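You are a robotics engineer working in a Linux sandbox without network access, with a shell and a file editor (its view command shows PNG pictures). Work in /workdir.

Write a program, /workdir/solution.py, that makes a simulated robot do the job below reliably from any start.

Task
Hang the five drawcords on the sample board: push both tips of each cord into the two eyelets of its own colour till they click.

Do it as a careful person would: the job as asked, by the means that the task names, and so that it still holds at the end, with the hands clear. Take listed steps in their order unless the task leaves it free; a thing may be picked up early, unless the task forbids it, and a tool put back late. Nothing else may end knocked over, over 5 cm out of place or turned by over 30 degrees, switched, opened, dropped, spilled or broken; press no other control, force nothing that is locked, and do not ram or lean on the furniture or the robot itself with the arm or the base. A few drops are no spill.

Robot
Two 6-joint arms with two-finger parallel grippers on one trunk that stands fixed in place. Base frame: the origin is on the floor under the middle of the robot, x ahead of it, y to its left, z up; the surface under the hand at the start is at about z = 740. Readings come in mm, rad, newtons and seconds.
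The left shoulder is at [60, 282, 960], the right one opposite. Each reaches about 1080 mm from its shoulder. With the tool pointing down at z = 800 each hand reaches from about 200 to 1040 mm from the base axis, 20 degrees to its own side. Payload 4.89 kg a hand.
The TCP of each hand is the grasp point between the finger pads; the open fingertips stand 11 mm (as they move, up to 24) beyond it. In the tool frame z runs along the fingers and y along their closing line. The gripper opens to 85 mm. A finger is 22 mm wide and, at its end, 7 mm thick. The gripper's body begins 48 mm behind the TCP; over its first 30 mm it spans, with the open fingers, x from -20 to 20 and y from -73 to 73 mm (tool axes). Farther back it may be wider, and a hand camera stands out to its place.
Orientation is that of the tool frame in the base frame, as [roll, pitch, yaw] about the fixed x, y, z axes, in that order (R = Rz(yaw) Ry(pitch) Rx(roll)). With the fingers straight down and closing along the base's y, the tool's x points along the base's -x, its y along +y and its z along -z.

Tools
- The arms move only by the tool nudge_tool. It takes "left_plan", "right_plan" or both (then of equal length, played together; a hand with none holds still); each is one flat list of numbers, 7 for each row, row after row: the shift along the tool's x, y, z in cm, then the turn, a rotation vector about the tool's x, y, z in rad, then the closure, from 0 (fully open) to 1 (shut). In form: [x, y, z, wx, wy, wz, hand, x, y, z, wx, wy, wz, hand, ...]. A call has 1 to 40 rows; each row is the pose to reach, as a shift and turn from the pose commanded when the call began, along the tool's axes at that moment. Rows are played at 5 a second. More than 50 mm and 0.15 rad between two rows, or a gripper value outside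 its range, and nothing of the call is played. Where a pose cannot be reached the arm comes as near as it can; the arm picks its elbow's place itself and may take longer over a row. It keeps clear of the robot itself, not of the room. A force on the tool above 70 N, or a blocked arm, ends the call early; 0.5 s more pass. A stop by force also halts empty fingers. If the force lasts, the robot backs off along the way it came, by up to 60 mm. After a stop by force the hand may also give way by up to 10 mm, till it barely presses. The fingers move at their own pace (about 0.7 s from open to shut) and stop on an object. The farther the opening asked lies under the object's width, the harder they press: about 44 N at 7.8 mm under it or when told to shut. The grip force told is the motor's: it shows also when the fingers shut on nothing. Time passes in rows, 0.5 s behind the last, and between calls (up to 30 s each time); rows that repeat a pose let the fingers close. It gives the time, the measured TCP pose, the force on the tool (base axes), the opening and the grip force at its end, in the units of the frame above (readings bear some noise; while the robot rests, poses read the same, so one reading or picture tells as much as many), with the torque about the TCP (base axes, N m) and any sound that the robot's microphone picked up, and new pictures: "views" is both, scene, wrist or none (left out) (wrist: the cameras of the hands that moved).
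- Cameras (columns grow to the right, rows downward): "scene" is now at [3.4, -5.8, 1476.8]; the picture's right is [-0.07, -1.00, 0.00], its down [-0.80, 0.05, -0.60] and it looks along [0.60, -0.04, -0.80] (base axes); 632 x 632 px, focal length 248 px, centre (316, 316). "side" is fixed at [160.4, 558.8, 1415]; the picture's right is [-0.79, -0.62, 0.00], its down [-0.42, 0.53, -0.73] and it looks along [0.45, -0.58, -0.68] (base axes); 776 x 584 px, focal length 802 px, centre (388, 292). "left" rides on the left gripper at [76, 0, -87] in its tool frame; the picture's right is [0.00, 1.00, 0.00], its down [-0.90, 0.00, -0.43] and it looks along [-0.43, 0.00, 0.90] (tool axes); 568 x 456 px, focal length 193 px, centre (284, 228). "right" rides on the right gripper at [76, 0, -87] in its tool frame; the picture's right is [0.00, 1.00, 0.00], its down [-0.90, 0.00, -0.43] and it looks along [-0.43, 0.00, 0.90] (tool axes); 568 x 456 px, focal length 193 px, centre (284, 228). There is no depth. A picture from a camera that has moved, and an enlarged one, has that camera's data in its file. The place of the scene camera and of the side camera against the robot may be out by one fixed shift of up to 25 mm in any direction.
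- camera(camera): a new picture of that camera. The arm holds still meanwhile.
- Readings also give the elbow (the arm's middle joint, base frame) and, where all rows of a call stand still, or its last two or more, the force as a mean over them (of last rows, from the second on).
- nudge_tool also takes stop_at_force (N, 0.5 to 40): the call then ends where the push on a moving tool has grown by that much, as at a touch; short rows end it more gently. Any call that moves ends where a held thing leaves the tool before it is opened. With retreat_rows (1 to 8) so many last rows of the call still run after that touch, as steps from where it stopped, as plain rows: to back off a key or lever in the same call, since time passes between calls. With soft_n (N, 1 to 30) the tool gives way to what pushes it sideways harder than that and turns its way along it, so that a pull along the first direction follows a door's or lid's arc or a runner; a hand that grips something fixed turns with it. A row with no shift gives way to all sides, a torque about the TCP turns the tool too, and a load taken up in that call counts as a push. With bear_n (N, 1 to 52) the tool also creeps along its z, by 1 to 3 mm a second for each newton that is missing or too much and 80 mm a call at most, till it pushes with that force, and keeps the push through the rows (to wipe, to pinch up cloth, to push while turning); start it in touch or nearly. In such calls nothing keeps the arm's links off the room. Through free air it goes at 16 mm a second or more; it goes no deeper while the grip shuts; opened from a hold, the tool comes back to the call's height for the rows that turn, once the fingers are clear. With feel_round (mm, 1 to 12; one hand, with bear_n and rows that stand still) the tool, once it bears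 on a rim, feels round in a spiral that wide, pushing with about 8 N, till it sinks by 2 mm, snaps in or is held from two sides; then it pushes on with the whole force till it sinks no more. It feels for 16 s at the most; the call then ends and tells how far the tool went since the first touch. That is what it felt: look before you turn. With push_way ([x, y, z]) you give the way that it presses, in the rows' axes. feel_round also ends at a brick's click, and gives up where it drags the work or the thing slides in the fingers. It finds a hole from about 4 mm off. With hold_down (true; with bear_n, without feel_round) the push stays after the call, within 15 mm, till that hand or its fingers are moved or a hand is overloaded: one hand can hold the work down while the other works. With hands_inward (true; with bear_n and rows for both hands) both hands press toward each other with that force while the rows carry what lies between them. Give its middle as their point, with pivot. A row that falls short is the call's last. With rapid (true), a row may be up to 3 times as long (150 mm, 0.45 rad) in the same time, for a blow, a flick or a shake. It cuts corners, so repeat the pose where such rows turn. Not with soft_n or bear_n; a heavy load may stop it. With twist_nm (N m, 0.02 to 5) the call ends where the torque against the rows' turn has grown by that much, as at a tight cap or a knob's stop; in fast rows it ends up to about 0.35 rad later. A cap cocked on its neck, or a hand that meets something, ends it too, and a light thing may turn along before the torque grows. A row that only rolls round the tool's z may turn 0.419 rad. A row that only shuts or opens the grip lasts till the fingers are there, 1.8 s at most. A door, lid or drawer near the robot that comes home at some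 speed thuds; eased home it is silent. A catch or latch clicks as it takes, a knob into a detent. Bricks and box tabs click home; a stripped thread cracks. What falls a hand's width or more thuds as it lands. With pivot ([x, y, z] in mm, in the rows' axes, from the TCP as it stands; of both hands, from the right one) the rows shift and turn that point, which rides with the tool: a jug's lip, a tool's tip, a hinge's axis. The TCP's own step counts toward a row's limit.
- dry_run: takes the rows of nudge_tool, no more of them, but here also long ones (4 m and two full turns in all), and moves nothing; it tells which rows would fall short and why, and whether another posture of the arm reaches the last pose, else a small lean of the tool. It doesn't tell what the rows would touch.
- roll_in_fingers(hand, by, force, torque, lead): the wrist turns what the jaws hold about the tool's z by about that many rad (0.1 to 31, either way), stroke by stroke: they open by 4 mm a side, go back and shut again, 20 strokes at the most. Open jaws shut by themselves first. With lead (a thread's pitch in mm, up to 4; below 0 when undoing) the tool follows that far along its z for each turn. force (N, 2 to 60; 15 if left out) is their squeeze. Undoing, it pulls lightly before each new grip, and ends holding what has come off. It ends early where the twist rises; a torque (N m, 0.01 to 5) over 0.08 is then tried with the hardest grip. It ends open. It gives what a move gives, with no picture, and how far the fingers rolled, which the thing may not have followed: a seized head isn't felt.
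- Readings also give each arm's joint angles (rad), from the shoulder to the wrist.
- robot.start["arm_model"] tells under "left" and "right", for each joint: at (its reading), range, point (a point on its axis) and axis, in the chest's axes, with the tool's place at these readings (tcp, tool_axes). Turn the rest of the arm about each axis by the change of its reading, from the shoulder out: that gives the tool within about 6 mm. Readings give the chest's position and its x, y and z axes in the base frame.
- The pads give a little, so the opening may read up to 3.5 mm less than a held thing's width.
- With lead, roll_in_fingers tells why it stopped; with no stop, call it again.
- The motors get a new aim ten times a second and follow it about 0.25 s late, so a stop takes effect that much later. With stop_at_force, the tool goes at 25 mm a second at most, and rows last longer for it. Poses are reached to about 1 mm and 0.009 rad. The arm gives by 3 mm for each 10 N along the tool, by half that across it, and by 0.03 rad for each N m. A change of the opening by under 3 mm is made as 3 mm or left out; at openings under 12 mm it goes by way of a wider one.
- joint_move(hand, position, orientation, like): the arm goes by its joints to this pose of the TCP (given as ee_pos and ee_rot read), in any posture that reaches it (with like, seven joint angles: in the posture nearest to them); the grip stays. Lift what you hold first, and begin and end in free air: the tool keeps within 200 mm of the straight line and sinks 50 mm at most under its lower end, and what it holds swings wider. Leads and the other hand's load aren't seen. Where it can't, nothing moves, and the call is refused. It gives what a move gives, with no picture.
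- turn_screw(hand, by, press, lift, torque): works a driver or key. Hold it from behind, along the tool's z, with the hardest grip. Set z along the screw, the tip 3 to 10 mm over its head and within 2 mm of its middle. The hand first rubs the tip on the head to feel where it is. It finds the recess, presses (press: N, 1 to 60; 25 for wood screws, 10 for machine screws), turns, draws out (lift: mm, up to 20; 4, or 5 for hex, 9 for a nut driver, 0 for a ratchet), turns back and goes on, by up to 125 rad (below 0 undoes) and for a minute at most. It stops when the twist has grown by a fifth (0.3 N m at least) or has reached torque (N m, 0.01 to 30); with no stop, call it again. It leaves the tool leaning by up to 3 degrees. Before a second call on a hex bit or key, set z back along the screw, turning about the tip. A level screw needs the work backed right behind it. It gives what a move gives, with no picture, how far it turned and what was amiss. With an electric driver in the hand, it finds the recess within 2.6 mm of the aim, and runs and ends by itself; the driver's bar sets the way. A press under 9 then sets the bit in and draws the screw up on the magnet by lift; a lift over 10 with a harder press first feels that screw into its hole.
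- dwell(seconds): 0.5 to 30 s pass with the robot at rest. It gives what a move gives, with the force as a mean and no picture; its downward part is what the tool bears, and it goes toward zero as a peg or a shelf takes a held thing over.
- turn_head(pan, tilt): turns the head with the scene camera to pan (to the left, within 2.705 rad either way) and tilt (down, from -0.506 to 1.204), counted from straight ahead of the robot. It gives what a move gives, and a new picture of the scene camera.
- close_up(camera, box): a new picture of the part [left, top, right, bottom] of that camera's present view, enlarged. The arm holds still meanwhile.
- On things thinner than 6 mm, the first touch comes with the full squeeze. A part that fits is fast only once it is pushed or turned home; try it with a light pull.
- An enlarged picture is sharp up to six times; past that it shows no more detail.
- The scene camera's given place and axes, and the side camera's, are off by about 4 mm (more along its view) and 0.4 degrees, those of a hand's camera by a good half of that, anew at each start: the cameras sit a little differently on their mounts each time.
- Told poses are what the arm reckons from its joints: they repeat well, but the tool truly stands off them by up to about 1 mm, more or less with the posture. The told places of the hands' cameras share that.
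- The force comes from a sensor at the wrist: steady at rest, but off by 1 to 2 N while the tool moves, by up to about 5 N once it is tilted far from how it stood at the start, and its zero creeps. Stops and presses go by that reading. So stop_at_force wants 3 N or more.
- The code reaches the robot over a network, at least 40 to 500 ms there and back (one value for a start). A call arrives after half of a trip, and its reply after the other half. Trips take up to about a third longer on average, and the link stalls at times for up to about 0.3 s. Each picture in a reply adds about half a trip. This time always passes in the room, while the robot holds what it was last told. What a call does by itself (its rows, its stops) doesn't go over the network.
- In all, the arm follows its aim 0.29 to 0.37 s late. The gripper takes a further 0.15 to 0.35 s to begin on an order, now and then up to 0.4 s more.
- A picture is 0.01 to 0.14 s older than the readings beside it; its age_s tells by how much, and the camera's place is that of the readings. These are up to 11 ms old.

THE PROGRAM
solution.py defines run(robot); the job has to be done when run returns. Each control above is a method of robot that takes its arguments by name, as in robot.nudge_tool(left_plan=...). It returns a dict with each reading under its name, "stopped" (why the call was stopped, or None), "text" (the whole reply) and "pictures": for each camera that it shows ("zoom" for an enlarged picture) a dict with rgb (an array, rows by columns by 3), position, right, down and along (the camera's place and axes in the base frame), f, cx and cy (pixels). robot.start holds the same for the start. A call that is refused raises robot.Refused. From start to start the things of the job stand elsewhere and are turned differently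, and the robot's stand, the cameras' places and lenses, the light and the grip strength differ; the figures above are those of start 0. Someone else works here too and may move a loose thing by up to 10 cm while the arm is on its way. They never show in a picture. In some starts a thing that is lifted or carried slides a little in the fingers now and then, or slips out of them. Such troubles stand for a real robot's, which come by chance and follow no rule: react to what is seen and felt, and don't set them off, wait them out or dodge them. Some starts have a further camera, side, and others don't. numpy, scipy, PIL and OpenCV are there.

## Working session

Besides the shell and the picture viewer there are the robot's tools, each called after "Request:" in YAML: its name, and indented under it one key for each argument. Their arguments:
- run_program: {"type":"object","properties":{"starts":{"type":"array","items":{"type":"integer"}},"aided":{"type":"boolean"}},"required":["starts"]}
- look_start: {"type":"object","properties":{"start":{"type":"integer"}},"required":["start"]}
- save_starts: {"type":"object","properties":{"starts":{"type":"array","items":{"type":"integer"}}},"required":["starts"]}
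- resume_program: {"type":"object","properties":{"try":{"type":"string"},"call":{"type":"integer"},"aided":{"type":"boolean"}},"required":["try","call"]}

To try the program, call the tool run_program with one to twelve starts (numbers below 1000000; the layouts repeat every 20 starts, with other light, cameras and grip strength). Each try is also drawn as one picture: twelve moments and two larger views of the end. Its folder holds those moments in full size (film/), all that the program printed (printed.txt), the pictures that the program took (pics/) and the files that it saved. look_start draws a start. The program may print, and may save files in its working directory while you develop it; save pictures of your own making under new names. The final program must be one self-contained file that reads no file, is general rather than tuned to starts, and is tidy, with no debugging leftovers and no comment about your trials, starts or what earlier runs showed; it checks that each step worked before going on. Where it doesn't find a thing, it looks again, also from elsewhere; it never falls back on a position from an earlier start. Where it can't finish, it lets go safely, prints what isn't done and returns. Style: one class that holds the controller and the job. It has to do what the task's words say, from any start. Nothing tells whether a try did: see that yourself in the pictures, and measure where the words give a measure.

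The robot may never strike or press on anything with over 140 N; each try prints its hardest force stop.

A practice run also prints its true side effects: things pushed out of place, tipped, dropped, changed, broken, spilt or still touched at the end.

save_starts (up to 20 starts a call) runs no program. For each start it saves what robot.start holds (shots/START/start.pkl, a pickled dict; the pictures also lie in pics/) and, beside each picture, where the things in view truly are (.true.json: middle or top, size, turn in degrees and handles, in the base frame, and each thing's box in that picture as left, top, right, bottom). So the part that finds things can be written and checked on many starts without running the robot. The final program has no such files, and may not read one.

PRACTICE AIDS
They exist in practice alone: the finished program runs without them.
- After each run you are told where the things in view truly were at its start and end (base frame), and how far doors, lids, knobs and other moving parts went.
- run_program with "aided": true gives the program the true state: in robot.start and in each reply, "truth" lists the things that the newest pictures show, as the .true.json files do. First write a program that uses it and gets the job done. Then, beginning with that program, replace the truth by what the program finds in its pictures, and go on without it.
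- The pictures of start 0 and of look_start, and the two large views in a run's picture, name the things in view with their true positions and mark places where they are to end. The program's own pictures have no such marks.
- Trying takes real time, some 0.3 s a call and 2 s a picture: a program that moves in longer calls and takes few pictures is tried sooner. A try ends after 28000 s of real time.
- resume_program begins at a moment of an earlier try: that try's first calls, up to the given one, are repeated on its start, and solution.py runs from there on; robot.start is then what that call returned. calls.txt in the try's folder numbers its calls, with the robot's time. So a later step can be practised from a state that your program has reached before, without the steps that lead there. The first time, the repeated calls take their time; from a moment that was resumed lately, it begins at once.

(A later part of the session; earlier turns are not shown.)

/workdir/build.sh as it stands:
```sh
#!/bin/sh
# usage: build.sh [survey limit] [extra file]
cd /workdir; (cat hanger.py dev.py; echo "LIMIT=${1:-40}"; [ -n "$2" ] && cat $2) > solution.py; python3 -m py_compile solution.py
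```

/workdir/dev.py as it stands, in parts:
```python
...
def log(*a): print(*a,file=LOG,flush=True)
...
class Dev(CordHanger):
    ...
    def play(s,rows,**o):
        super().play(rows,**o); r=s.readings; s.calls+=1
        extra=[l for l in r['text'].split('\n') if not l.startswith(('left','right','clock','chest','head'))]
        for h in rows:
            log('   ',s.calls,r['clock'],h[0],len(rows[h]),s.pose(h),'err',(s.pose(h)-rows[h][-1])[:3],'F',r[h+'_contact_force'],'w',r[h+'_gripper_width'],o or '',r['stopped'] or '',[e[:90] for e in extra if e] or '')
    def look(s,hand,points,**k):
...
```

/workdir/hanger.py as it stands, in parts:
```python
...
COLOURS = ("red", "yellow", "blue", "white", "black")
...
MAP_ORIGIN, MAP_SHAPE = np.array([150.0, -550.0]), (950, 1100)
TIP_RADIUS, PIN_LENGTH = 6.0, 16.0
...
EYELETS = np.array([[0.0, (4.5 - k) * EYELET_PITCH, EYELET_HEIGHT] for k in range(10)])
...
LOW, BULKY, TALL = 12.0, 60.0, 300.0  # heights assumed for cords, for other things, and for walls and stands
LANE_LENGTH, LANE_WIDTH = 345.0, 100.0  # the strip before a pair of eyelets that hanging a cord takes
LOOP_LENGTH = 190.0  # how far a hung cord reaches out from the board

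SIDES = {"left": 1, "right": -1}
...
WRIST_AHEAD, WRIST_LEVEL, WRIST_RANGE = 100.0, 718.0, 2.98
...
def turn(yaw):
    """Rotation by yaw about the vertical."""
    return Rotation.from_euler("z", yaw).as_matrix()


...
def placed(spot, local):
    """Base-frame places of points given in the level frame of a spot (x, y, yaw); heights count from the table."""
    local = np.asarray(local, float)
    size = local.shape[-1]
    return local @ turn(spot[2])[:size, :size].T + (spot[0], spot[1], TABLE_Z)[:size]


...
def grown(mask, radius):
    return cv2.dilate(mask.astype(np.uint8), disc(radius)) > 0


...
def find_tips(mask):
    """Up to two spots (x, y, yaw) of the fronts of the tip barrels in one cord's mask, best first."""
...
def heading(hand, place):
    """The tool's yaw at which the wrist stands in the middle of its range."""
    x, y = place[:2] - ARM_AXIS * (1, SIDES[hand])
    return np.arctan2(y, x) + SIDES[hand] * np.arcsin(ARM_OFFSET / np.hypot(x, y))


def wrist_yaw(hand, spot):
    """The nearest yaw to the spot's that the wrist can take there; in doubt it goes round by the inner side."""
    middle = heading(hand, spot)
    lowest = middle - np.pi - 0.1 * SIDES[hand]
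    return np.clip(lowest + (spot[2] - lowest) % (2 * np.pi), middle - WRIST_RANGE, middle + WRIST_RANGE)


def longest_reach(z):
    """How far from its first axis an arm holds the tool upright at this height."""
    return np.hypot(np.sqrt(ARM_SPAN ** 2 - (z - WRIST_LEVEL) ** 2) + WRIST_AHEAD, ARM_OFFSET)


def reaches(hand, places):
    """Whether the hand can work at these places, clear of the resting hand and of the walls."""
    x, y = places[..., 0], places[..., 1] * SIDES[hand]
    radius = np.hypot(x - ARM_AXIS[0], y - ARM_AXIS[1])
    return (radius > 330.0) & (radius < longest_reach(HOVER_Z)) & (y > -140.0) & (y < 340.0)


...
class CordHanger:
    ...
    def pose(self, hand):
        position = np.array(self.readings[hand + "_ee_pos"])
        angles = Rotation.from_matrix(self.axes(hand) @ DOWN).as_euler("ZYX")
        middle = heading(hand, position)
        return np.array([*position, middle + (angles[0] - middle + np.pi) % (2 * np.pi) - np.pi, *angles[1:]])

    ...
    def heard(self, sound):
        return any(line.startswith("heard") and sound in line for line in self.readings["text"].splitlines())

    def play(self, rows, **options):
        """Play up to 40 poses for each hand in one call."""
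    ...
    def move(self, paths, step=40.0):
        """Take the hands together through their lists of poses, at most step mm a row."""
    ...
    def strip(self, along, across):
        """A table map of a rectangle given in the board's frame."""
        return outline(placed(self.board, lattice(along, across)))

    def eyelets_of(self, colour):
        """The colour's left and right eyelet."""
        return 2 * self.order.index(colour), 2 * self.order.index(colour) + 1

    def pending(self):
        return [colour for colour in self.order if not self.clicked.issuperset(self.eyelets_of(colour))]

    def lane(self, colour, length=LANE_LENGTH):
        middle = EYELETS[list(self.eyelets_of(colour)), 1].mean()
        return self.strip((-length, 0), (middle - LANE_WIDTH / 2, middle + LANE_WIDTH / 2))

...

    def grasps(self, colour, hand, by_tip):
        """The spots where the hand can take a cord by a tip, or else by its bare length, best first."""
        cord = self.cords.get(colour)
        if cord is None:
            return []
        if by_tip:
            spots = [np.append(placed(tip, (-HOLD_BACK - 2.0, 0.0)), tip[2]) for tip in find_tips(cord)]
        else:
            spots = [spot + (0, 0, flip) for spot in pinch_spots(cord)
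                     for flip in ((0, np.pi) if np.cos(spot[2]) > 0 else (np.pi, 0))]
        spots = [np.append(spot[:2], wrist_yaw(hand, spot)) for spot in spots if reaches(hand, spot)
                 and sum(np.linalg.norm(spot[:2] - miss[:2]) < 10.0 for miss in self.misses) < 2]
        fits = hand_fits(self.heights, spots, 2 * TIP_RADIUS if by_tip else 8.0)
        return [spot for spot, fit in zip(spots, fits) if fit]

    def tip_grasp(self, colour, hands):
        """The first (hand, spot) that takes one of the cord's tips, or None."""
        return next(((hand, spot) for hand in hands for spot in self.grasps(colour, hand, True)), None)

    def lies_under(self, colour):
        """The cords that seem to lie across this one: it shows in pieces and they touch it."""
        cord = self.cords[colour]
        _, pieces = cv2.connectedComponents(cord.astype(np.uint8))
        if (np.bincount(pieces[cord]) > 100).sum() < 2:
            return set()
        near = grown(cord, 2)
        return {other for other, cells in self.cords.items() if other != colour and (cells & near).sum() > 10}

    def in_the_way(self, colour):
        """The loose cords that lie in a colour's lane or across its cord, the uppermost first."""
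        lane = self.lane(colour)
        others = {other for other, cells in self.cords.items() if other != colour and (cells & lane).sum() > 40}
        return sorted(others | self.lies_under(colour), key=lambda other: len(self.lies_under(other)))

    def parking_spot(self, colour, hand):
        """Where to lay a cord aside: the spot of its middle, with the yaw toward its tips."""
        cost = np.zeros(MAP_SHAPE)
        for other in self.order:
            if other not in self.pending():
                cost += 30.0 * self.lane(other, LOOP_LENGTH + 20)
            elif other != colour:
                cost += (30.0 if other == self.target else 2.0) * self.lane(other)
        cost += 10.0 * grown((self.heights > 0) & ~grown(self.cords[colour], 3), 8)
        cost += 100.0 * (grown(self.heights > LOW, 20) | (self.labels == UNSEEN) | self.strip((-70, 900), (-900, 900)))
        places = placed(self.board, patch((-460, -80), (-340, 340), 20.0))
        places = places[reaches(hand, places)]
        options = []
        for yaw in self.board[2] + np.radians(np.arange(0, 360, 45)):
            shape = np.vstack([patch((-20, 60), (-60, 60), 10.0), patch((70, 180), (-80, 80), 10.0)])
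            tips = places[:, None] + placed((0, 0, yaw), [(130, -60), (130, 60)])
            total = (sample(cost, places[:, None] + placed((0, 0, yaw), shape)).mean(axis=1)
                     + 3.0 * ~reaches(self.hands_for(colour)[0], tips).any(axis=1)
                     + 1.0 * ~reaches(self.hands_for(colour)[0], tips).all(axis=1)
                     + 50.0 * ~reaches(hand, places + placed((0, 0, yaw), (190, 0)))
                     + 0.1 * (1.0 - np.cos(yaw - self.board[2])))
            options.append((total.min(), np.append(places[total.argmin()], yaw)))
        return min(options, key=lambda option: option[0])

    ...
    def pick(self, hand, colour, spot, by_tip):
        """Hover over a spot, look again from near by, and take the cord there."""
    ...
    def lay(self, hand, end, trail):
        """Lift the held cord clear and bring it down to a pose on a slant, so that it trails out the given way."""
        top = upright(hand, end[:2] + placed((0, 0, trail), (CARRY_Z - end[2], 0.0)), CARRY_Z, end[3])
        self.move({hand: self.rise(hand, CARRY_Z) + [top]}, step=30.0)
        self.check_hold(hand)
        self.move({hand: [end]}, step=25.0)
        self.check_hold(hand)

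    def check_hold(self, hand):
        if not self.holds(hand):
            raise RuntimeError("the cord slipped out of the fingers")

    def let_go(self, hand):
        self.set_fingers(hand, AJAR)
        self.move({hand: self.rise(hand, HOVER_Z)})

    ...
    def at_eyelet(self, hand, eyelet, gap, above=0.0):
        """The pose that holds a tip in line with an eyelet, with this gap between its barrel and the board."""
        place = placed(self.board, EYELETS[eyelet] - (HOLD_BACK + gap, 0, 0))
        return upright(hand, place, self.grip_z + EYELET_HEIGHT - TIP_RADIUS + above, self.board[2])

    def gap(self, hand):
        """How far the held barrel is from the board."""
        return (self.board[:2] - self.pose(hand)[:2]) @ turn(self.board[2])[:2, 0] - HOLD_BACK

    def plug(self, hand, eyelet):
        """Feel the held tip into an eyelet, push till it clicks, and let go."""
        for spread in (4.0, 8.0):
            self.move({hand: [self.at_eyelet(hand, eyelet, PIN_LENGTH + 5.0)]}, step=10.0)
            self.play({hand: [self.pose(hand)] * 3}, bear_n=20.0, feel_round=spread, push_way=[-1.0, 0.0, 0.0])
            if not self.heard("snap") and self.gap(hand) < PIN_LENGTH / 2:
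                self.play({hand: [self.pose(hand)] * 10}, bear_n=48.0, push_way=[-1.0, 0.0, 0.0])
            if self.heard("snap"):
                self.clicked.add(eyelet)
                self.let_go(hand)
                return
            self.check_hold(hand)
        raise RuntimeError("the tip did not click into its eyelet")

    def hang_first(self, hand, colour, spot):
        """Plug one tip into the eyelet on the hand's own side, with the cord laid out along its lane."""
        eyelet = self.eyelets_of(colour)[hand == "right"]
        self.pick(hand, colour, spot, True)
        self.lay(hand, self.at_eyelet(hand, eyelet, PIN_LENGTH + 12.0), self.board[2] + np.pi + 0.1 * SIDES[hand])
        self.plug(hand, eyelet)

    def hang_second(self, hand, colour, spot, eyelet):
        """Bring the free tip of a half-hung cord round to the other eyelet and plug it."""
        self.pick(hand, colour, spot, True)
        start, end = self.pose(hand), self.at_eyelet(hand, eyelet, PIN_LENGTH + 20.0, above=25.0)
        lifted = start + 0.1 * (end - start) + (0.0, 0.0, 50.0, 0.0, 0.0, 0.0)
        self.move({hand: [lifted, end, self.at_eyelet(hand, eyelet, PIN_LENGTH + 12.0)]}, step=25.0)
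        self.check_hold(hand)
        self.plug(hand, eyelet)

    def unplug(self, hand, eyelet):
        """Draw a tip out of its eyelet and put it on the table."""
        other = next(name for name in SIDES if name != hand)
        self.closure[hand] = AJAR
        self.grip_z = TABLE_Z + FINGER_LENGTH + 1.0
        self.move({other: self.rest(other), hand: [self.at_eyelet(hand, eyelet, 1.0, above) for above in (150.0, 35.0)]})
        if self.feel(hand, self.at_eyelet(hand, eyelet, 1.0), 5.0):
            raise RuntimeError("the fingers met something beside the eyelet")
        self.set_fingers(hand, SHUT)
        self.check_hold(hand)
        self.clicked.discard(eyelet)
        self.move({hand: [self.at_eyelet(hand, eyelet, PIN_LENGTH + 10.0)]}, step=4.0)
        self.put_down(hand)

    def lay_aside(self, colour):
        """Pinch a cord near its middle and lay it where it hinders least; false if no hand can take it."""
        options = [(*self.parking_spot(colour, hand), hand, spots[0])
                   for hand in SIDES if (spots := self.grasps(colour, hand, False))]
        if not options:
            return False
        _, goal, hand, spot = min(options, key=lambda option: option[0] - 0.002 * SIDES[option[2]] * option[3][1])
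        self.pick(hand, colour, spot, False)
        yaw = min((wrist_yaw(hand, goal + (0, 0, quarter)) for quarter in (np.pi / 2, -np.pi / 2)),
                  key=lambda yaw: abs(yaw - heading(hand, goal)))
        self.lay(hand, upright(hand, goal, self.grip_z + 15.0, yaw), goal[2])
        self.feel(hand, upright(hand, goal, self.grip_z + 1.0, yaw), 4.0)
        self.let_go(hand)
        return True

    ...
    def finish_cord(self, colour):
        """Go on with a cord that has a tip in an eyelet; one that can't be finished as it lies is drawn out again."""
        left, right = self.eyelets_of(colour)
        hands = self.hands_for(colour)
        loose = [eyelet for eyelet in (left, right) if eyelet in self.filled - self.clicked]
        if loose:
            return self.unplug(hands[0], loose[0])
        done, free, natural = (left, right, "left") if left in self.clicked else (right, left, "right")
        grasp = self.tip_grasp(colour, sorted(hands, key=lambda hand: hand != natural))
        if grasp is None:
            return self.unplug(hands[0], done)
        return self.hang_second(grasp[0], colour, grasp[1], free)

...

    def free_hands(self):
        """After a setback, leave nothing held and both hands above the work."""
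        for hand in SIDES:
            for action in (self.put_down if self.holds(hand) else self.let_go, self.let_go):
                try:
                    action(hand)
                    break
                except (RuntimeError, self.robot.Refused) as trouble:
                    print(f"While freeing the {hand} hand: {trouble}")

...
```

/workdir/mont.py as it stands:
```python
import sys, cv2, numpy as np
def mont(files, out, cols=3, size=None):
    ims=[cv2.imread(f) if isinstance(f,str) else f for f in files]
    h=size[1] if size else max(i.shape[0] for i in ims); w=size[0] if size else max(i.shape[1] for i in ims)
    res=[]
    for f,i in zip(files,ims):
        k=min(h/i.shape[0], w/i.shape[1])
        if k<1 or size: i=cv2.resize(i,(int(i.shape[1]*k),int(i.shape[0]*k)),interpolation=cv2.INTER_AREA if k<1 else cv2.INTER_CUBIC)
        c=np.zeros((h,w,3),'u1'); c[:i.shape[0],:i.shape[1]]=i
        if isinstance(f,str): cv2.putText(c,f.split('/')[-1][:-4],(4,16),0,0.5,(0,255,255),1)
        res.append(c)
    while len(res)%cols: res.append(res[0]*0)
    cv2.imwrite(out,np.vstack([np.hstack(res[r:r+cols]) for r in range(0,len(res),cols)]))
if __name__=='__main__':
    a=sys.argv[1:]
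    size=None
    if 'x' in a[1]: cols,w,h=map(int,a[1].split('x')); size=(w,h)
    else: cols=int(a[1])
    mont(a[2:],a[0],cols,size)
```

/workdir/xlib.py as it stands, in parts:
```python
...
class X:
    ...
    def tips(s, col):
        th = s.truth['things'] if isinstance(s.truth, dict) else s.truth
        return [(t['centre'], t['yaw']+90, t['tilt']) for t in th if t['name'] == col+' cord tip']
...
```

View /workdir/view/a.png

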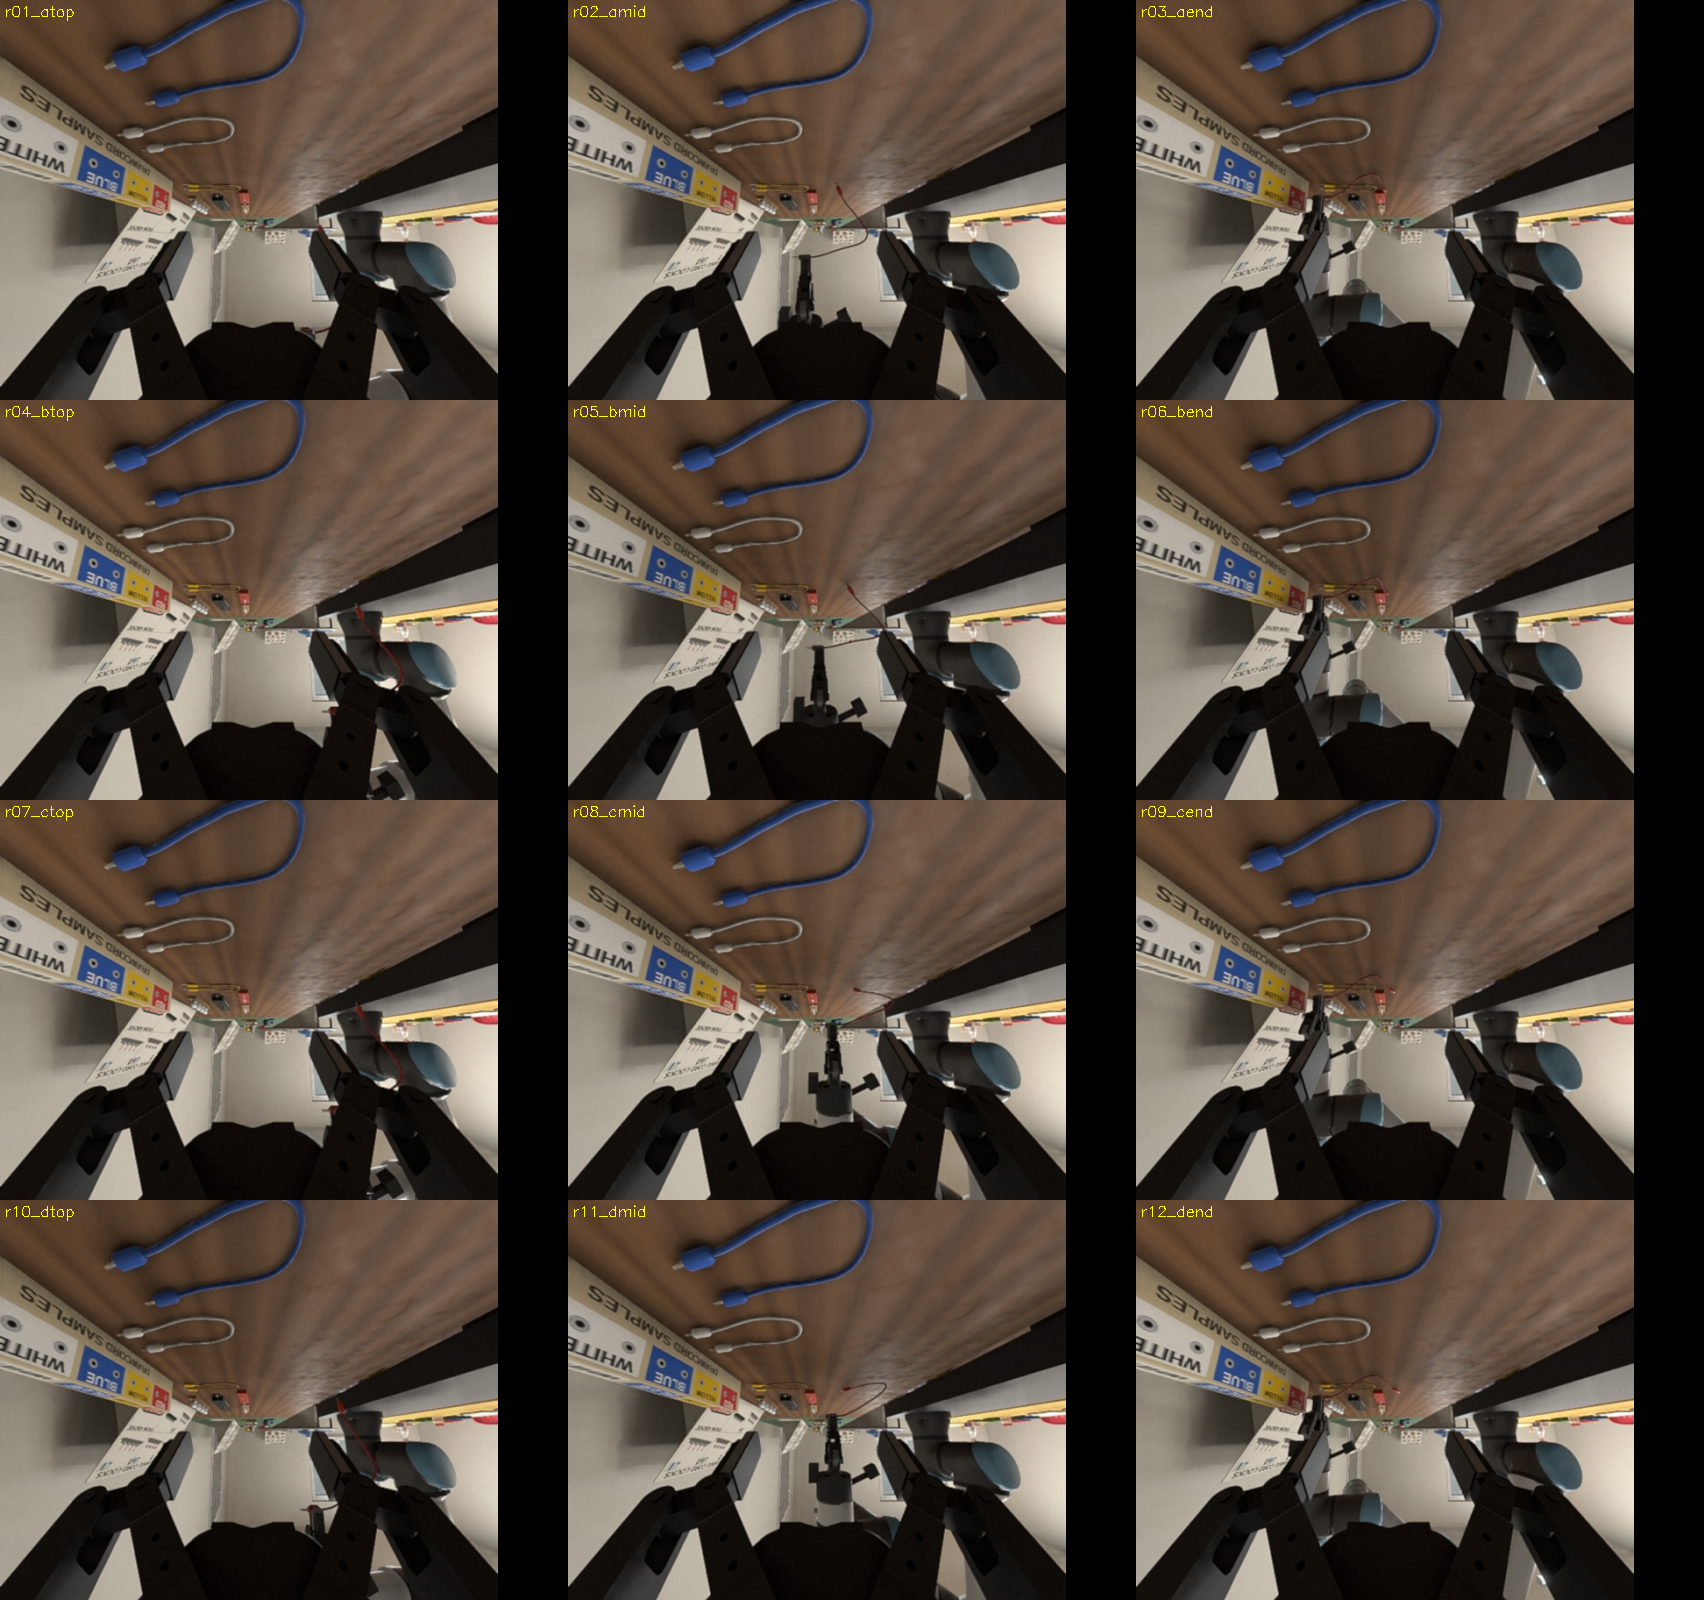

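```bash
cd /workdir && python3 - <<'E'
s=open('hanger.py').read()
def rep(a,b,cnt=1):
    global s
    assert s.count(a)>=1,a
    s=s.replace(a,b)
def between(a,b,new):
    global s
    i=s.index(a); j=s.index(b,i); s=s[:i]+new+s[j:]
rep('''LANE_LENGTH, LANE_WIDTH = 345.0, 100.0  # the strip before a pair of eyelets that hanging a cord takes
LOOP_LENGTH = 190.0  # how far a hung cord reaches out from the board
''','''LOOP_LENGTH, LOOP_WIDTH = 175.0, 90.0  # the strip that a hung cord takes before its eyelets
FREE_TIP = np.array([-225.0, 95.0])  # where the bend in a half-hung cord puts its free tip, from the filled eyelet
''')
between('def wrist_yaw','def longest_reach','''def wrist_yaw(hand, spot):
    """The yaw nearest to the spot's that the wrist can take there."""
    middle = heading(hand, spot)
    return middle + np.clip((spot[2] - middle + np.pi) % (2 * np.pi) - np.pi, -WRIST_RANGE, WRIST_RANGE)


''')
between('    def lane(self','    def grasps(','''    def lane(self, colour):
        """A table map of where the colour's cord will hang."""
        middle = EYELETS[list(self.eyelets_of(colour)), 1].mean()
        return self.strip((-LOOP_LENGTH, 0), (middle - LOOP_WIDTH / 2, middle + LOOP_WIDTH / 2))

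    def first_eyelet(self, colour, bend):
        """The eyelet for a tip whose cord bends to the left (1) or to the right (-1)."""
        return self.eyelets_of(colour)[int(bend > 0)]

    def landing(self, colour, bend):
        """A table map of where the free tip will come down."""
        along, across = EYELETS[self.first_eyelet(colour, bend), :2] + FREE_TIP * (1, bend)
        return self.strip((along - 55, along + 45), (across - 55, across + 55))

    def hands_for(self, colour):
        """The hands that reach the colour's eyelets, the nearer one first."""
        eyelets = placed(self.board, EYELETS[list(self.eyelets_of(colour))])
        hands = sorted(SIDES, key=lambda hand: -SIDES[hand] * eyelets[:, 1].mean())
        return [hand for hand in hands if reaches(hand, eyelets).all()] or hands[:1]

''')
between('    def tip_grasp(','    def lies_under','''    def tip_grasps(self, colour):
        """Each (hand, spot) that takes one of the cord's tips and can bring it to its eyelet."""
        return [(hand, spot) for hand in self.hands_for(colour) for spot in self.grasps(colour, hand, True)]

''')
between('    def in_the_way(','    def parking_spot','''    def plans_for(self, colour):
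        """The ways to begin a cord: each has a cost, the room it needs, the cords in that room, and a grasp."""
        middle = np.argwhere(self.cords[colour]).mean(axis=0) + MAP_ORIGIN
        plans = []
        for hand, spot in self.tip_grasps(colour) + [(None, None)]:
            room, bend, cost = self.lane(colour), None, 1.2
            if hand:
                bend = 1 if (middle - spot[:2]) @ turn(spot[2])[:2, 1] > 0 else -1
                landing = self.landing(colour, bend)
                if (self.heights[grown(landing, 15)] > LOW).any():
                    continue
                room, cost = room | landing, 0.1 * self.hands_for(colour).index(hand)
            blockers = self.lies_under(colour) | {
                other for other, cells in self.cords.items() if other != colour and (cells & room).sum() > 40}
            cost += len(blockers) + 0.3 * self.setbacks[colour] - 0.2 * (colour == self.target)
            plans.append(SimpleNamespace(cost=cost, colour=colour, room=room, hand=hand, spot=spot, bend=bend,
                                         blockers=sorted(blockers, key=lambda other: len(self.lies_under(other)))))
        return plans

''')
between('    def parking_spot','        cost += 10.0','''    def parking_spot(self, colour, hand, keep_free):
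        """The cost and the best place to lay a cord aside: the spot of its middle, with the yaw toward its tips."""
        cost = 30.0 * keep_free
        for other in self.order:
            if other not in self.pending():
                cost += 30.0 * grown(self.lane(other), 20)
            elif other != colour:
                cost += 2.0 * self.lane(other) + 0.5 * (self.landing(other, 1) | self.landing(other, -1))
''')
between('    def plug(','    def hang_second','''    def plug(self, hand, eyelet):
        """Feel the held tip into an eyelet, push till it clicks, and let go."""
        for spread, force in ((4.0, 25.0), (8.0, 35.0), (4.0, 50.0)):
            if self.gap(hand) > PIN_LENGTH / 2:
                self.move({hand: [self.at_eyelet(hand, eyelet, PIN_LENGTH + 5.0)]}, step=10.0)
            self.play({hand: [self.pose(hand)] * 3}, bear_n=force, feel_round=spread, push_way=[-1.0, 0.0, 0.0])
            if self.heard("snap"):
                self.clicked.add(eyelet)
                self.let_go(hand)
                return
            self.check_hold(hand)
        raise RuntimeError("the tip did not click into its eyelet")

    def hang_first(self, hand, colour, spot, bend):
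        """Plug one tip, with the rest of the cord laid out before the board."""
        eyelet = self.first_eyelet(colour, bend)
        self.pick(hand, colour, spot, True)
        trail = self.board[2] + np.arctan2(0.6 * FREE_TIP[1] * bend, FREE_TIP[0])
        self.lay(hand, self.at_eyelet(hand, eyelet, PIN_LENGTH + 12.0), trail)
        self.plug(hand, eyelet)

''')
rep('def lay_aside(self, colour):','def lay_aside(self, colour, keep_free):')
rep('self.parking_spot(colour, hand)','self.parking_spot(colour, hand, keep_free)')
between('        done, free, natural','    def free_hands','''        done, free = (left, right) if left in self.clicked else (right, left)
        grasps = self.tip_grasps(colour)
        if not grasps:
            return self.unplug(hands[0], done)
        return self.hang_second(grasps[0][0], colour, grasps[0][1], free)

    def step(self):
        """Do the most useful next thing."""
        begun = [colour for colour in self.pending() if self.filled & set(self.eyelets_of(colour))]
        if begun:
            self.target = begun[0]
            return self.finish_cord(self.target)
        for plan in sorted((plan for colour in self.cords for plan in self.plans_for(colour)), key=lambda p: p.cost):
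            self.target = plan.colour
            if any(self.lay_aside(blocker, plan.room) for blocker in plan.blockers):
                return None
            if plan.hand:
                return self.hang_first(plan.hand, plan.colour, plan.spot, plan.bend)
            if self.lay_aside(plan.colour, np.zeros(MAP_SHAPE)):
                return None
        self.misses.clear()
        raise RuntimeError("no cord that is left can be taken")

''')
open('hanger.py','w').write(s)
d=open('dev.py').read()
d=d.replace("    def unplug(s","""    def finish_cord(s,colour):
        k=min(s.filled&set(s.eyelets_of(colour)))
        for t in find_tips(s.cords[colour]) if colour in s.cords else []:
            log('  FREE',COLOURS[colour],k,(t[:2]-placed(s.board,EYELETS[k])[:2]).round(),round(np.degrees(t[2])))
        return super().finish_cord(colour)
    def unplug(s""")
d=d.replace("r['stopped'] or '',[e[:90] for e in extra if e] or ''","(r['stopped'] or '')[14:70],[e[:70] for e in extra if e and not e.startswith('stopped')] or ''")
open('dev.py','w').write(d)
E
./build.sh 16
```

```text
(no output)
```

Request:
run_program:
  starts: [0]
  aided: true

```text
start 0: the program ran to its end; ended at 763 s after 300 calls; force stops 0; side effects: none; picture: runs/012_start0/film.png
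truly, at the start (base frame, mm): red drawcord middle [566.0, 104.0, 743.0]; red cord tip middle [655.0, 109.0, 746.0], turned -101.0 degrees; red cord tip middle [647.0, 68.0, 746.0], turned -101.0 degrees; yellow drawcord middle [564.0, 246.0, 743.0]; yellow cord tip middle [654.0, 247.0, 746.0], turned -106.0 degrees; yellow cord tip middle [643.0, 207.0, 746.0], turned -106.0 degrees; blue drawcord middle [496.0, -127.0, 743.0]; blue cord tip middle [574.0, -85.0, 746.0], turned -75.0 degrees; blue cord tip middle [585.0, -125.0, 746.0], turned -75.0 degrees; white drawcord middle [560.0, -23.0, 743.0]; white cord tip middle [640.0, 15.0, 746.0], turned -78.0 degrees; white cord tip middle [649.0, -26.0, 746.0], turned -78.0 degrees; black drawcord middle [573.0, -237.0, 743.0]; black cord tip middle [656.0, -204.0, 746.0], turned -82.0 degrees; black cord tip middle [662.0, -245.0, 746.0], turned -82.0 degrees; large lock housing middle [685.0, 374.0, 766.0], turned -90.0 degrees
truly, at the end (base frame, mm): red drawcord middle [598.0, 153.0, 781.0]; red cord tip middle [684.0, 172.0, 792.0], turned -90.0 degrees; red cord tip middle [684.0, 132.0, 792.0], turned -90.0 degrees; yellow drawcord middle [599.0, 69.0, 779.0]; yellow cord tip middle [684.0, 92.0, 792.0], turned -90.0 degrees; yellow cord tip middle [684.0, 52.0, 792.0], turned -90.0 degrees; blue drawcord middle [492.0, 11.0, 743.0]; blue cord tip middle [574.0, 62.0, 746.0], turned -80.0 degrees; blue cord tip middle [580.0, -26.0, 746.0], turned -94.0 degrees; white drawcord middle [471.0, -86.0, 743.0]; white cord tip middle [580.0, -67.0, 746.0], turned -97.0 degrees; white cord tip middle [486.0, -199.0, 746.0], turned -156.0 degrees; black drawcord middle [598.0, -166.0, 782.0]; black cord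 tip middle [684.0, -148.0, 792.0], turned -90.0 degrees; black cord tip middle [684.0, -188.0, 792.0], turned -91.0 degrees; large lock spring middle [500.0, 290.0, 763.0], turned -90.0 degrees
Setback: the tip did not click into its eyelet
Setback: the tip did not click into its eyelet
Setback: the tip did not click into its eyelet
Setback: the tip did not click into its eyelet
Setback: the tip did not click into its eyelet
limit
surveys 17 clock 762.6
```

```bash
cd /workdir && grep -E -v '^    [0-9]' runs/012_start0/log.txt | cut -c1-200; grep feel_round runs/012_start0/log.txt | sed "s/'push_way.*0.0\]}//" | cut -c1-260 ; python3 mont.py view/a.png 6x320x340 runs/012_start0/map*.png
```

```text
BOARD [689.51  -7.     0.  ] [0, 1, 2, 3, 4] {'left': array([-1.4 , -0.27,  1.25]), 'right': array([ 3.23, -1.  ,  0.86])}
SURVEY 1 call 15 t 17.6 cpu 0.9 filled [] clicked [] {'red': 2349, 'yellow': 2093, 'blue': 2280, 'white': 2420, 'black': 1944}
  PICK left red [646.07 110.91  -0.19] tip target red
  LAY [647.17 172.92 810.8    0.     0.     0.  ] -2.89
  PLUG left 0 True t 11.1 seat [ 0.53 -1.18  0.7   0.01  0.06  0.01]
SURVEY 2 call 32 t 56.1 cpu 0.9 filled [0] clicked [0] {'red': 2058, 'yellow': 2075, 'blue': 2272, 'white': 2444, 'black': 1928}
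  FREE red 0 [-180. -122.] -105
  PICK left red [513.72  66.34  -1.83] tip target red
  PLUG left 1 True t 10.5 seat [-0.75 -0.68  0.2   0.    0.11 -0.01]
SURVEY 3 call 48 t 90.6 cpu 0.9 filled [0, 1] clicked [0, 1] {'yellow': 2085, 'blue': 2265, 'white': 2415, 'black': 1905}
  PICK right white [504.   -31.     1.57] pinch target yellow
  LAY [329.55 -27.68 780.2    0.     0.     0.  ] 4.71
SURVEY 4 call 64 t 129.1 cpu 0.8 filled [0, 1] clicked [0, 1] {'yellow': 2083, 'blue': 2280, 'white': 1604, 'black': 1950}
  PICK left yellow [644.43 250.55  -0.24] tip target yellow
  LAY [647.32  92.92 811.     0.     0.     0.  ] -2.89
  PLUG left 2 True t 9.6 seat [ 0.08 -0.88 -0.1  -0.    0.06 -0.  ]
SURVEY 5 call 81 t 166.2 cpu 0.8 filled [0, 1, 2] clicked [0, 1, 2] {'yellow': 1968, 'blue': 2285, 'white': 1608, 'black': 1908}
  FREE yellow 2 [-158. -126.] -99
  PICK left yellow [533.5  -17.05  -1.73] tip target yellow
  PLUG left 3 True t 19.5 seat [-0.4  -0.98 -0.8   0.01  0.13  0.  ]
SURVEY 6 call 98 t 209.4 cpu 0.8 filled [0, 1, 2, 3] clicked [0, 1, 2, 3] {'blue': 2268, 'white': 1588, 'black': 1921}
  PICK right blue [564.48 -83.74   0.28] tip target blue
  LAY [647.48  12.92 811.1    0.     0.     0.  ] -2.89
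  PLUG right 4 False t 36.9 seat None
  SETBACK the tip did not click into its eyelet
SURVEY 7 call 121 t 284.6 cpu 0.8 filled [0, 1, 2, 3] clicked [0, 1, 2, 3] {'blue': 2209, 'white': 1588, 'black': 1924}
  PICK right black [ 645.65 -204.39    0.11] tip target black
  LAY [ 647.78 -147.08  810.9     0.      0.      0.  ] -2.89
  PLUG right 8 True t 9.7 seat [-0.18 -0.28  0.5  -0.    0.06 -0.  ]
SURVEY 8 call 138 t 321.5 cpu 0.8 filled [0, 1, 2, 3, 8] clicked [0, 1, 2, 3, 8] {'blue': 2220, 'white': 1589, 'black': 2277}
  FREE black 8 [-169. -121.] -99
  PICK right black [ 523.8  -252.15   -1.73] tip target black
  PLUG right 9 True t 10.2 seat [ 0.14  0.02  0.4  -0.01  0.07 -0.02]
SURVEY 9 call 154 t 355.1 cpu 0.7 filled [0, 1, 2, 3, 8, 9] clicked [0, 1, 2, 3, 8, 9] {'blue': 2224, 'white': 1614}
  PICK right blue [521.36 -91.36  -0.84] tip target blue
  LAY [647.55 -27.08 811.2    0.     0.     0.  ] 2.9
  PLUG right 5 True t 10.0 seat [ 1.65  0.12  0.8  -0.01  0.08 -0.02]
SURVEY 10 call 171 t 392.6 cpu 0.7 filled [0, 1, 2, 3, 5, 8, 9] clicked [0, 1, 2, 3, 5, 8, 9] {'blue': 2023, 'white': 1595}
  FREE blue 5 [-174.  124.] 103
  PICK right blue [518.6   81.37   1.79] tip target blue
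  PLUG right 4 False t 32.4 seat None
  SETBACK the tip did not click into its eyelet
SURVEY 11 call 193 t 460.1 cpu 0.7 filled [0, 1, 2, 3, 5, 8, 9] clicked [0, 1, 2, 3, 5, 8, 9] {'blue': 2041, 'white': 1602}
  FREE blue 5 [-61. 110.] 38
  UNPLUG right 5
SURVEY 12 call 206 t 485.0 cpu 0.7 filled [0, 1, 2, 3, 8, 9] clicked [0, 1, 2, 3, 8, 9] {'blue': 2236, 'white': 1591}
  PICK right white [ 352.96 -160.23   -1.62] tip target white
  LAY [647.63 -67.08 811.2    0.     0.     0.  ] -2.89
  PLUG right 6 False t 44.0 seat None
  SETBACK the tip did not click into its eyelet
SURVEY 13 call 229 t 569.4 cpu 0.8 filled [0, 1, 2, 3, 8, 9] clicked [0, 1, 2, 3, 8, 9] {'blue': 2247, 'white': 2287}
  PICK right white [567.3  -63.51  -0.08] tip target white
  LAY [647.63 -67.08 811.1    0.     0.     0.  ] -2.89
  PLUG right 6 False t 25.4 seat None
  SETBACK the tip did not click into its eyelet
SURVEY 14 call 252 t 632.7 cpu 0.8 filled [0, 1, 2, 3, 8, 9] clicked [0, 1, 2, 3, 8, 9] {'blue': 2239, 'white': 2304}
  PICK right white [568.78 -66.03  -0.08] tip target white
  LAY [647.63 -67.08 811.2    0.     0.     0.  ] -2.89
  PLUG right 6 False t 34.1 seat None
  SETBACK the tip did not click into its eyelet
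SURVEY 15 call 275 t 704.3 cpu 0.8 filled [0, 1, 2, 3, 8, 9] clicked [0, 1, 2, 3, 8, 9] {'blue': 2233, 'white': 2293}
  PICK right blue [574.9  -24.23  -0.3 ] tip target blue
  LAY [647.55 -27.08 811.2    0.     0.     0.  ] 2.9
  PLUG right 5 True t 10.3 seat [ 1.05 -0.08  0.6  -0.01  0.08 -0.03]
SURVEY 16 call 292 t 740.8 cpu 0.7 filled [0, 1, 2, 3, 5, 8, 9] clicked [0, 1, 2, 3, 5, 8, 9] {'blue': 1919, 'white': 2310}
  FREE blue 5 [-105.  132.] 64
  UNPLUG right 5
    25 49.5 l 3 [675.7  171.8  811.5    0.01   0.06   0.01] err [22.3 -0.1  0.9] F [-1.2, -0.1, -0.3] w 11.9 {'bear_n': 25.0, 'feel_round': 4.0,   3 (left hand): it sank and bears again, or is held from ['the left tool went since the first touch: [7.6, -0.1, 0
    41 84.2 l 3 [674.5  132.3  811.2    0.01   0.11  -0.01] err [21.3 -0.5  0.3] F [-0.7, 0.4, -0.4] w 11.9 {'bear_n': 25.0, 'feel_round': 4.0,   3 (left hand): it sank and bears again, or is held from ['the left tool went since the first touch: [12.8, -0.2, -
    74 159.7 l 3 [675.4   92.1  810.9   -0.     0.06  -0.  ] err [20.8 -1.1  0. ] F [-1.0, -0.2, -0.9] w 11.9 {'bear_n': 25.0, 'feel_round': 4.0,   3 (left hand): it sank and bears again, or is held from ['the left tool went since the first touch: [10.9, -0.3,
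    90 192.5 l 3 [668.9   52.2  811.2    0.     0.06   0.  ] err [14.2 -0.7  0.5] F [-1.8, -0.1, -1.0] w 11.9 {'bear_n': 25.0, 'feel_round': 4.0,   3 (left hand): it sank and bears again, or is held from ['the left tool went since the first touch: [8.5, -0.1, 
    91 201.9 l 3 [675.    52.   810.3    0.01   0.13   0.  ] err [ 6.1 -0.2 -0.9] F [-4.4, 0.3, 2.3] w 11.9 {'bear_n': 35.0, 'feel_round': 8.0,   3 (left hand): it sank and bears again, or is held from ['the left tool went since the first touch: [6.0, -0.2, -0
    108 252.3 r 3 [671.2   12.6  811.3    0.02   0.03  -0.04] err [16.6 -0.2 -0.1] F [-4.2, 16.6, -6.4] w 11.5 {'bear_n': 25.0, 'feel_round': 4.0,   ['the right tool went since the first touch: [6.1, 0.0, 0.5]']
    109 260.6 r 3 [674.7   15.5  810.3   -0.05   0.06  -0.12] err [ 3.5  2.9 -1. ] F [-6.4, 0.8, 2.1] w 11.9 {'bear_n': 35.0, 'feel_round': 8.0,   3 (right hand): it sank and bears again, or is held fro ['the right tool went since the first touch: [3.8, 3.1, -
    110 269.6 r 3 [675.5   15.3  810.5   -0.03   0.06  -0.12] err [ 0.8 -0.2  0.2] F [-4.6, 0.2, 1.1] w 11.5 {'bear_n': 50.0, 'feel_round': 4.0,   3 (right hand): it sank and bears again, or is held fro ['the right tool went since the first touch: [0.6, -0.3, 
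    131 314.7 r 3 [ 675.6  -147.3   811.4     0.      0.06   -0.  ] err [20.7  0.1  0.2] F [-1.4, 0.3, 0.3] w 11.9 {'bear_n': 25.0, 'feel_round': 4.0,   3 (right hand): it sank and bears again, or is held fro ['the right tool went since the first touch: [10.9,
    147 348.5 r 3 [ 676.   -187.    811.5    -0.01    0.07   -0.02] err [21.2  0.2  0.3] F [-1.4, 0.4, -0.1] w 11.5 {'bear_n': 25.0, 'feel_round': 4.0,   3 (right hand): it sank and bears again, or is held fro ['the right tool went since the first touch: [12.0
    164 385.9 r 3 [677.2  -26.9  812.    -0.     0.08  -0.02] err [22.6 -0.4  1.4] F [-1.8, -0.1, 0.6] w 11.9 {'bear_n': 25.0, 'feel_round': 4.0,   3 (right hand): it sank and bears again, or is held fro ['the right tool went since the first touch: [11.8, 0.1,
    180 419.7 r 3 [672.8   13.1  811.7   -0.01   0.07  -0.02] err [18.4 -0.7  0. ] F [-2.4, 0.9, -0.1] w 11.9 {'bear_n': 25.0, 'feel_round': 4.0,   3 (right hand): it sank and bears again, or is held fro ['the right tool went since the first touch: [8.4, 0.5, 
    181 428.4 r 3 [675.4   13.5  811.3    0.01   0.12  -0.05] err [ 2.6  0.4 -0.4] F [-7.2, -1.6, 2.4] w 11.9 {'bear_n': 35.0, 'feel_round': 8.0,   3 (right hand): it sank and bears again, or is held fro ['the right tool went since the first touch: [2.5, 0.1, 
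    182 445.6 r 3 [675.7   12.6  810.8   -0.     0.12   0.  ] err [ 0.3 -0.9 -0.5] F [-10.5, -1.4, 11.6] w 11.5 {'bear_n': 50.0, 'feel_round': 4.0,   ['the right tool went since the first touch: [0.0, -0.9, -0.6]']
    216 530.5 r 3 [670.5  -66.7  810.5    0.01   0.01  -0.06] err [15.2  0.4 -1.2] F [-10.7, 8.3, 0.9] w 11.9 {'bear_n': 25.0, 'feel_round': 4.0,   ['the right tool went since the first touch: [5.8, 0.7, -0.8]']
    217 546.3 r 3 [674.5  -63.5  810.5   -0.05   0.07  -0.17] err [4.  3.2 0. ] F [-1.9, -1.1, -0.4] w 11.9 {'bear_n': 35.0, 'feel_round': 8.0,   3 (right hand): it sank and bears again, or is held fro ['the right tool went since the first touch: [3.8, 3.1, 0.
    218 554.9 r 3 [675.2  -64.5  810.5   -0.01   0.07  -0.17] err [ 0.7 -1.   0. ] F [-5.1, -1.3, 1.9] w 11.9 {'bear_n': 50.0, 'feel_round': 4.0,   3 (right hand): it sank and bears again, or is held fro ['the right tool went since the first touch: [0.6, -0.7,
    239 600.8 r 3 [672.6  -67.1  811.9   -0.     0.1   -0.01] err [17.8  0.5  1.2] F [-2.0, 0.2, -0.4] w 11.9 {'bear_n': 25.0, 'feel_round': 4.0,   3 (right hand): it sank and bears again, or is held fro ['the right tool went since the first touch: [8.2, 0.3, 
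    240 609.5 r 3 [674.9  -67.1  810.9    0.01   0.16  -0.03] err [ 2.3  0.  -1. ] F [-5.3, -0.4, 1.8] w 11.9 {'bear_n': 35.0, 'feel_round': 8.0,   3 (right hand): it sank and bears again, or is held fro ['the right tool went since the first touch: [2.3, -0.1,
    241 617.8 r 3 [675.   -67.2  810.5    0.01   0.15  -0.03] err [ 0.1 -0.1 -0.4] F [-7.1, -0.6, 3.2] w 11.9 {'bear_n': 50.0, 'feel_round': 4.0,   3 (right hand): it sank and bears again, or is held fro ['the right tool went since the first touch: [0.0, -0.1,
    262 664.8 r 3 [673.3  -66.9  811.8   -0.     0.11  -0.02] err [18.7  0.1  0.2] F [-2.6, 0.4, 0.3] w 11.9 {'bear_n': 25.0, 'feel_round': 4.0,   3 (right hand): it sank and bears again, or is held fro ['the right tool went since the first touch: [8.5, 0.5, 0
    263 673.1 r 3 [674.9  -67.1  811.     0.01   0.16  -0.04] err [ 1.6 -0.2 -0.8] F [-6.8, -0.6, 2.1] w 11.9 {'bear_n': 35.0, 'feel_round': 8.0,   3 (right hand): it sank and bears again, or is held fro ['the right tool went since the first touch: [1.4, -0.1,
    264 690.3 r 3 [675.4  -67.6  809.9   -0.01   0.1    0.03] err [ 0.5 -0.5 -1.1] F [-9.2, -4.8, 13.2] w 11.5 {'bear_n': 50.0, 'feel_round': 4.0,   ['the right tool went since the first touch: [0.5, -0.6, -1.2]']
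    285 733.7 r 3 [676.6  -27.1  811.8   -0.     0.08  -0.03] err [22.5 -0.5  1. ] F [-2.9, -0.9, 0.6] w 11.5 {'bear_n': 25.0, 'feel_round': 4.0,   3 (right hand): it sank and bears again, or is held fro ['the right tool went since the first touch: [11.3, 0.3,
```

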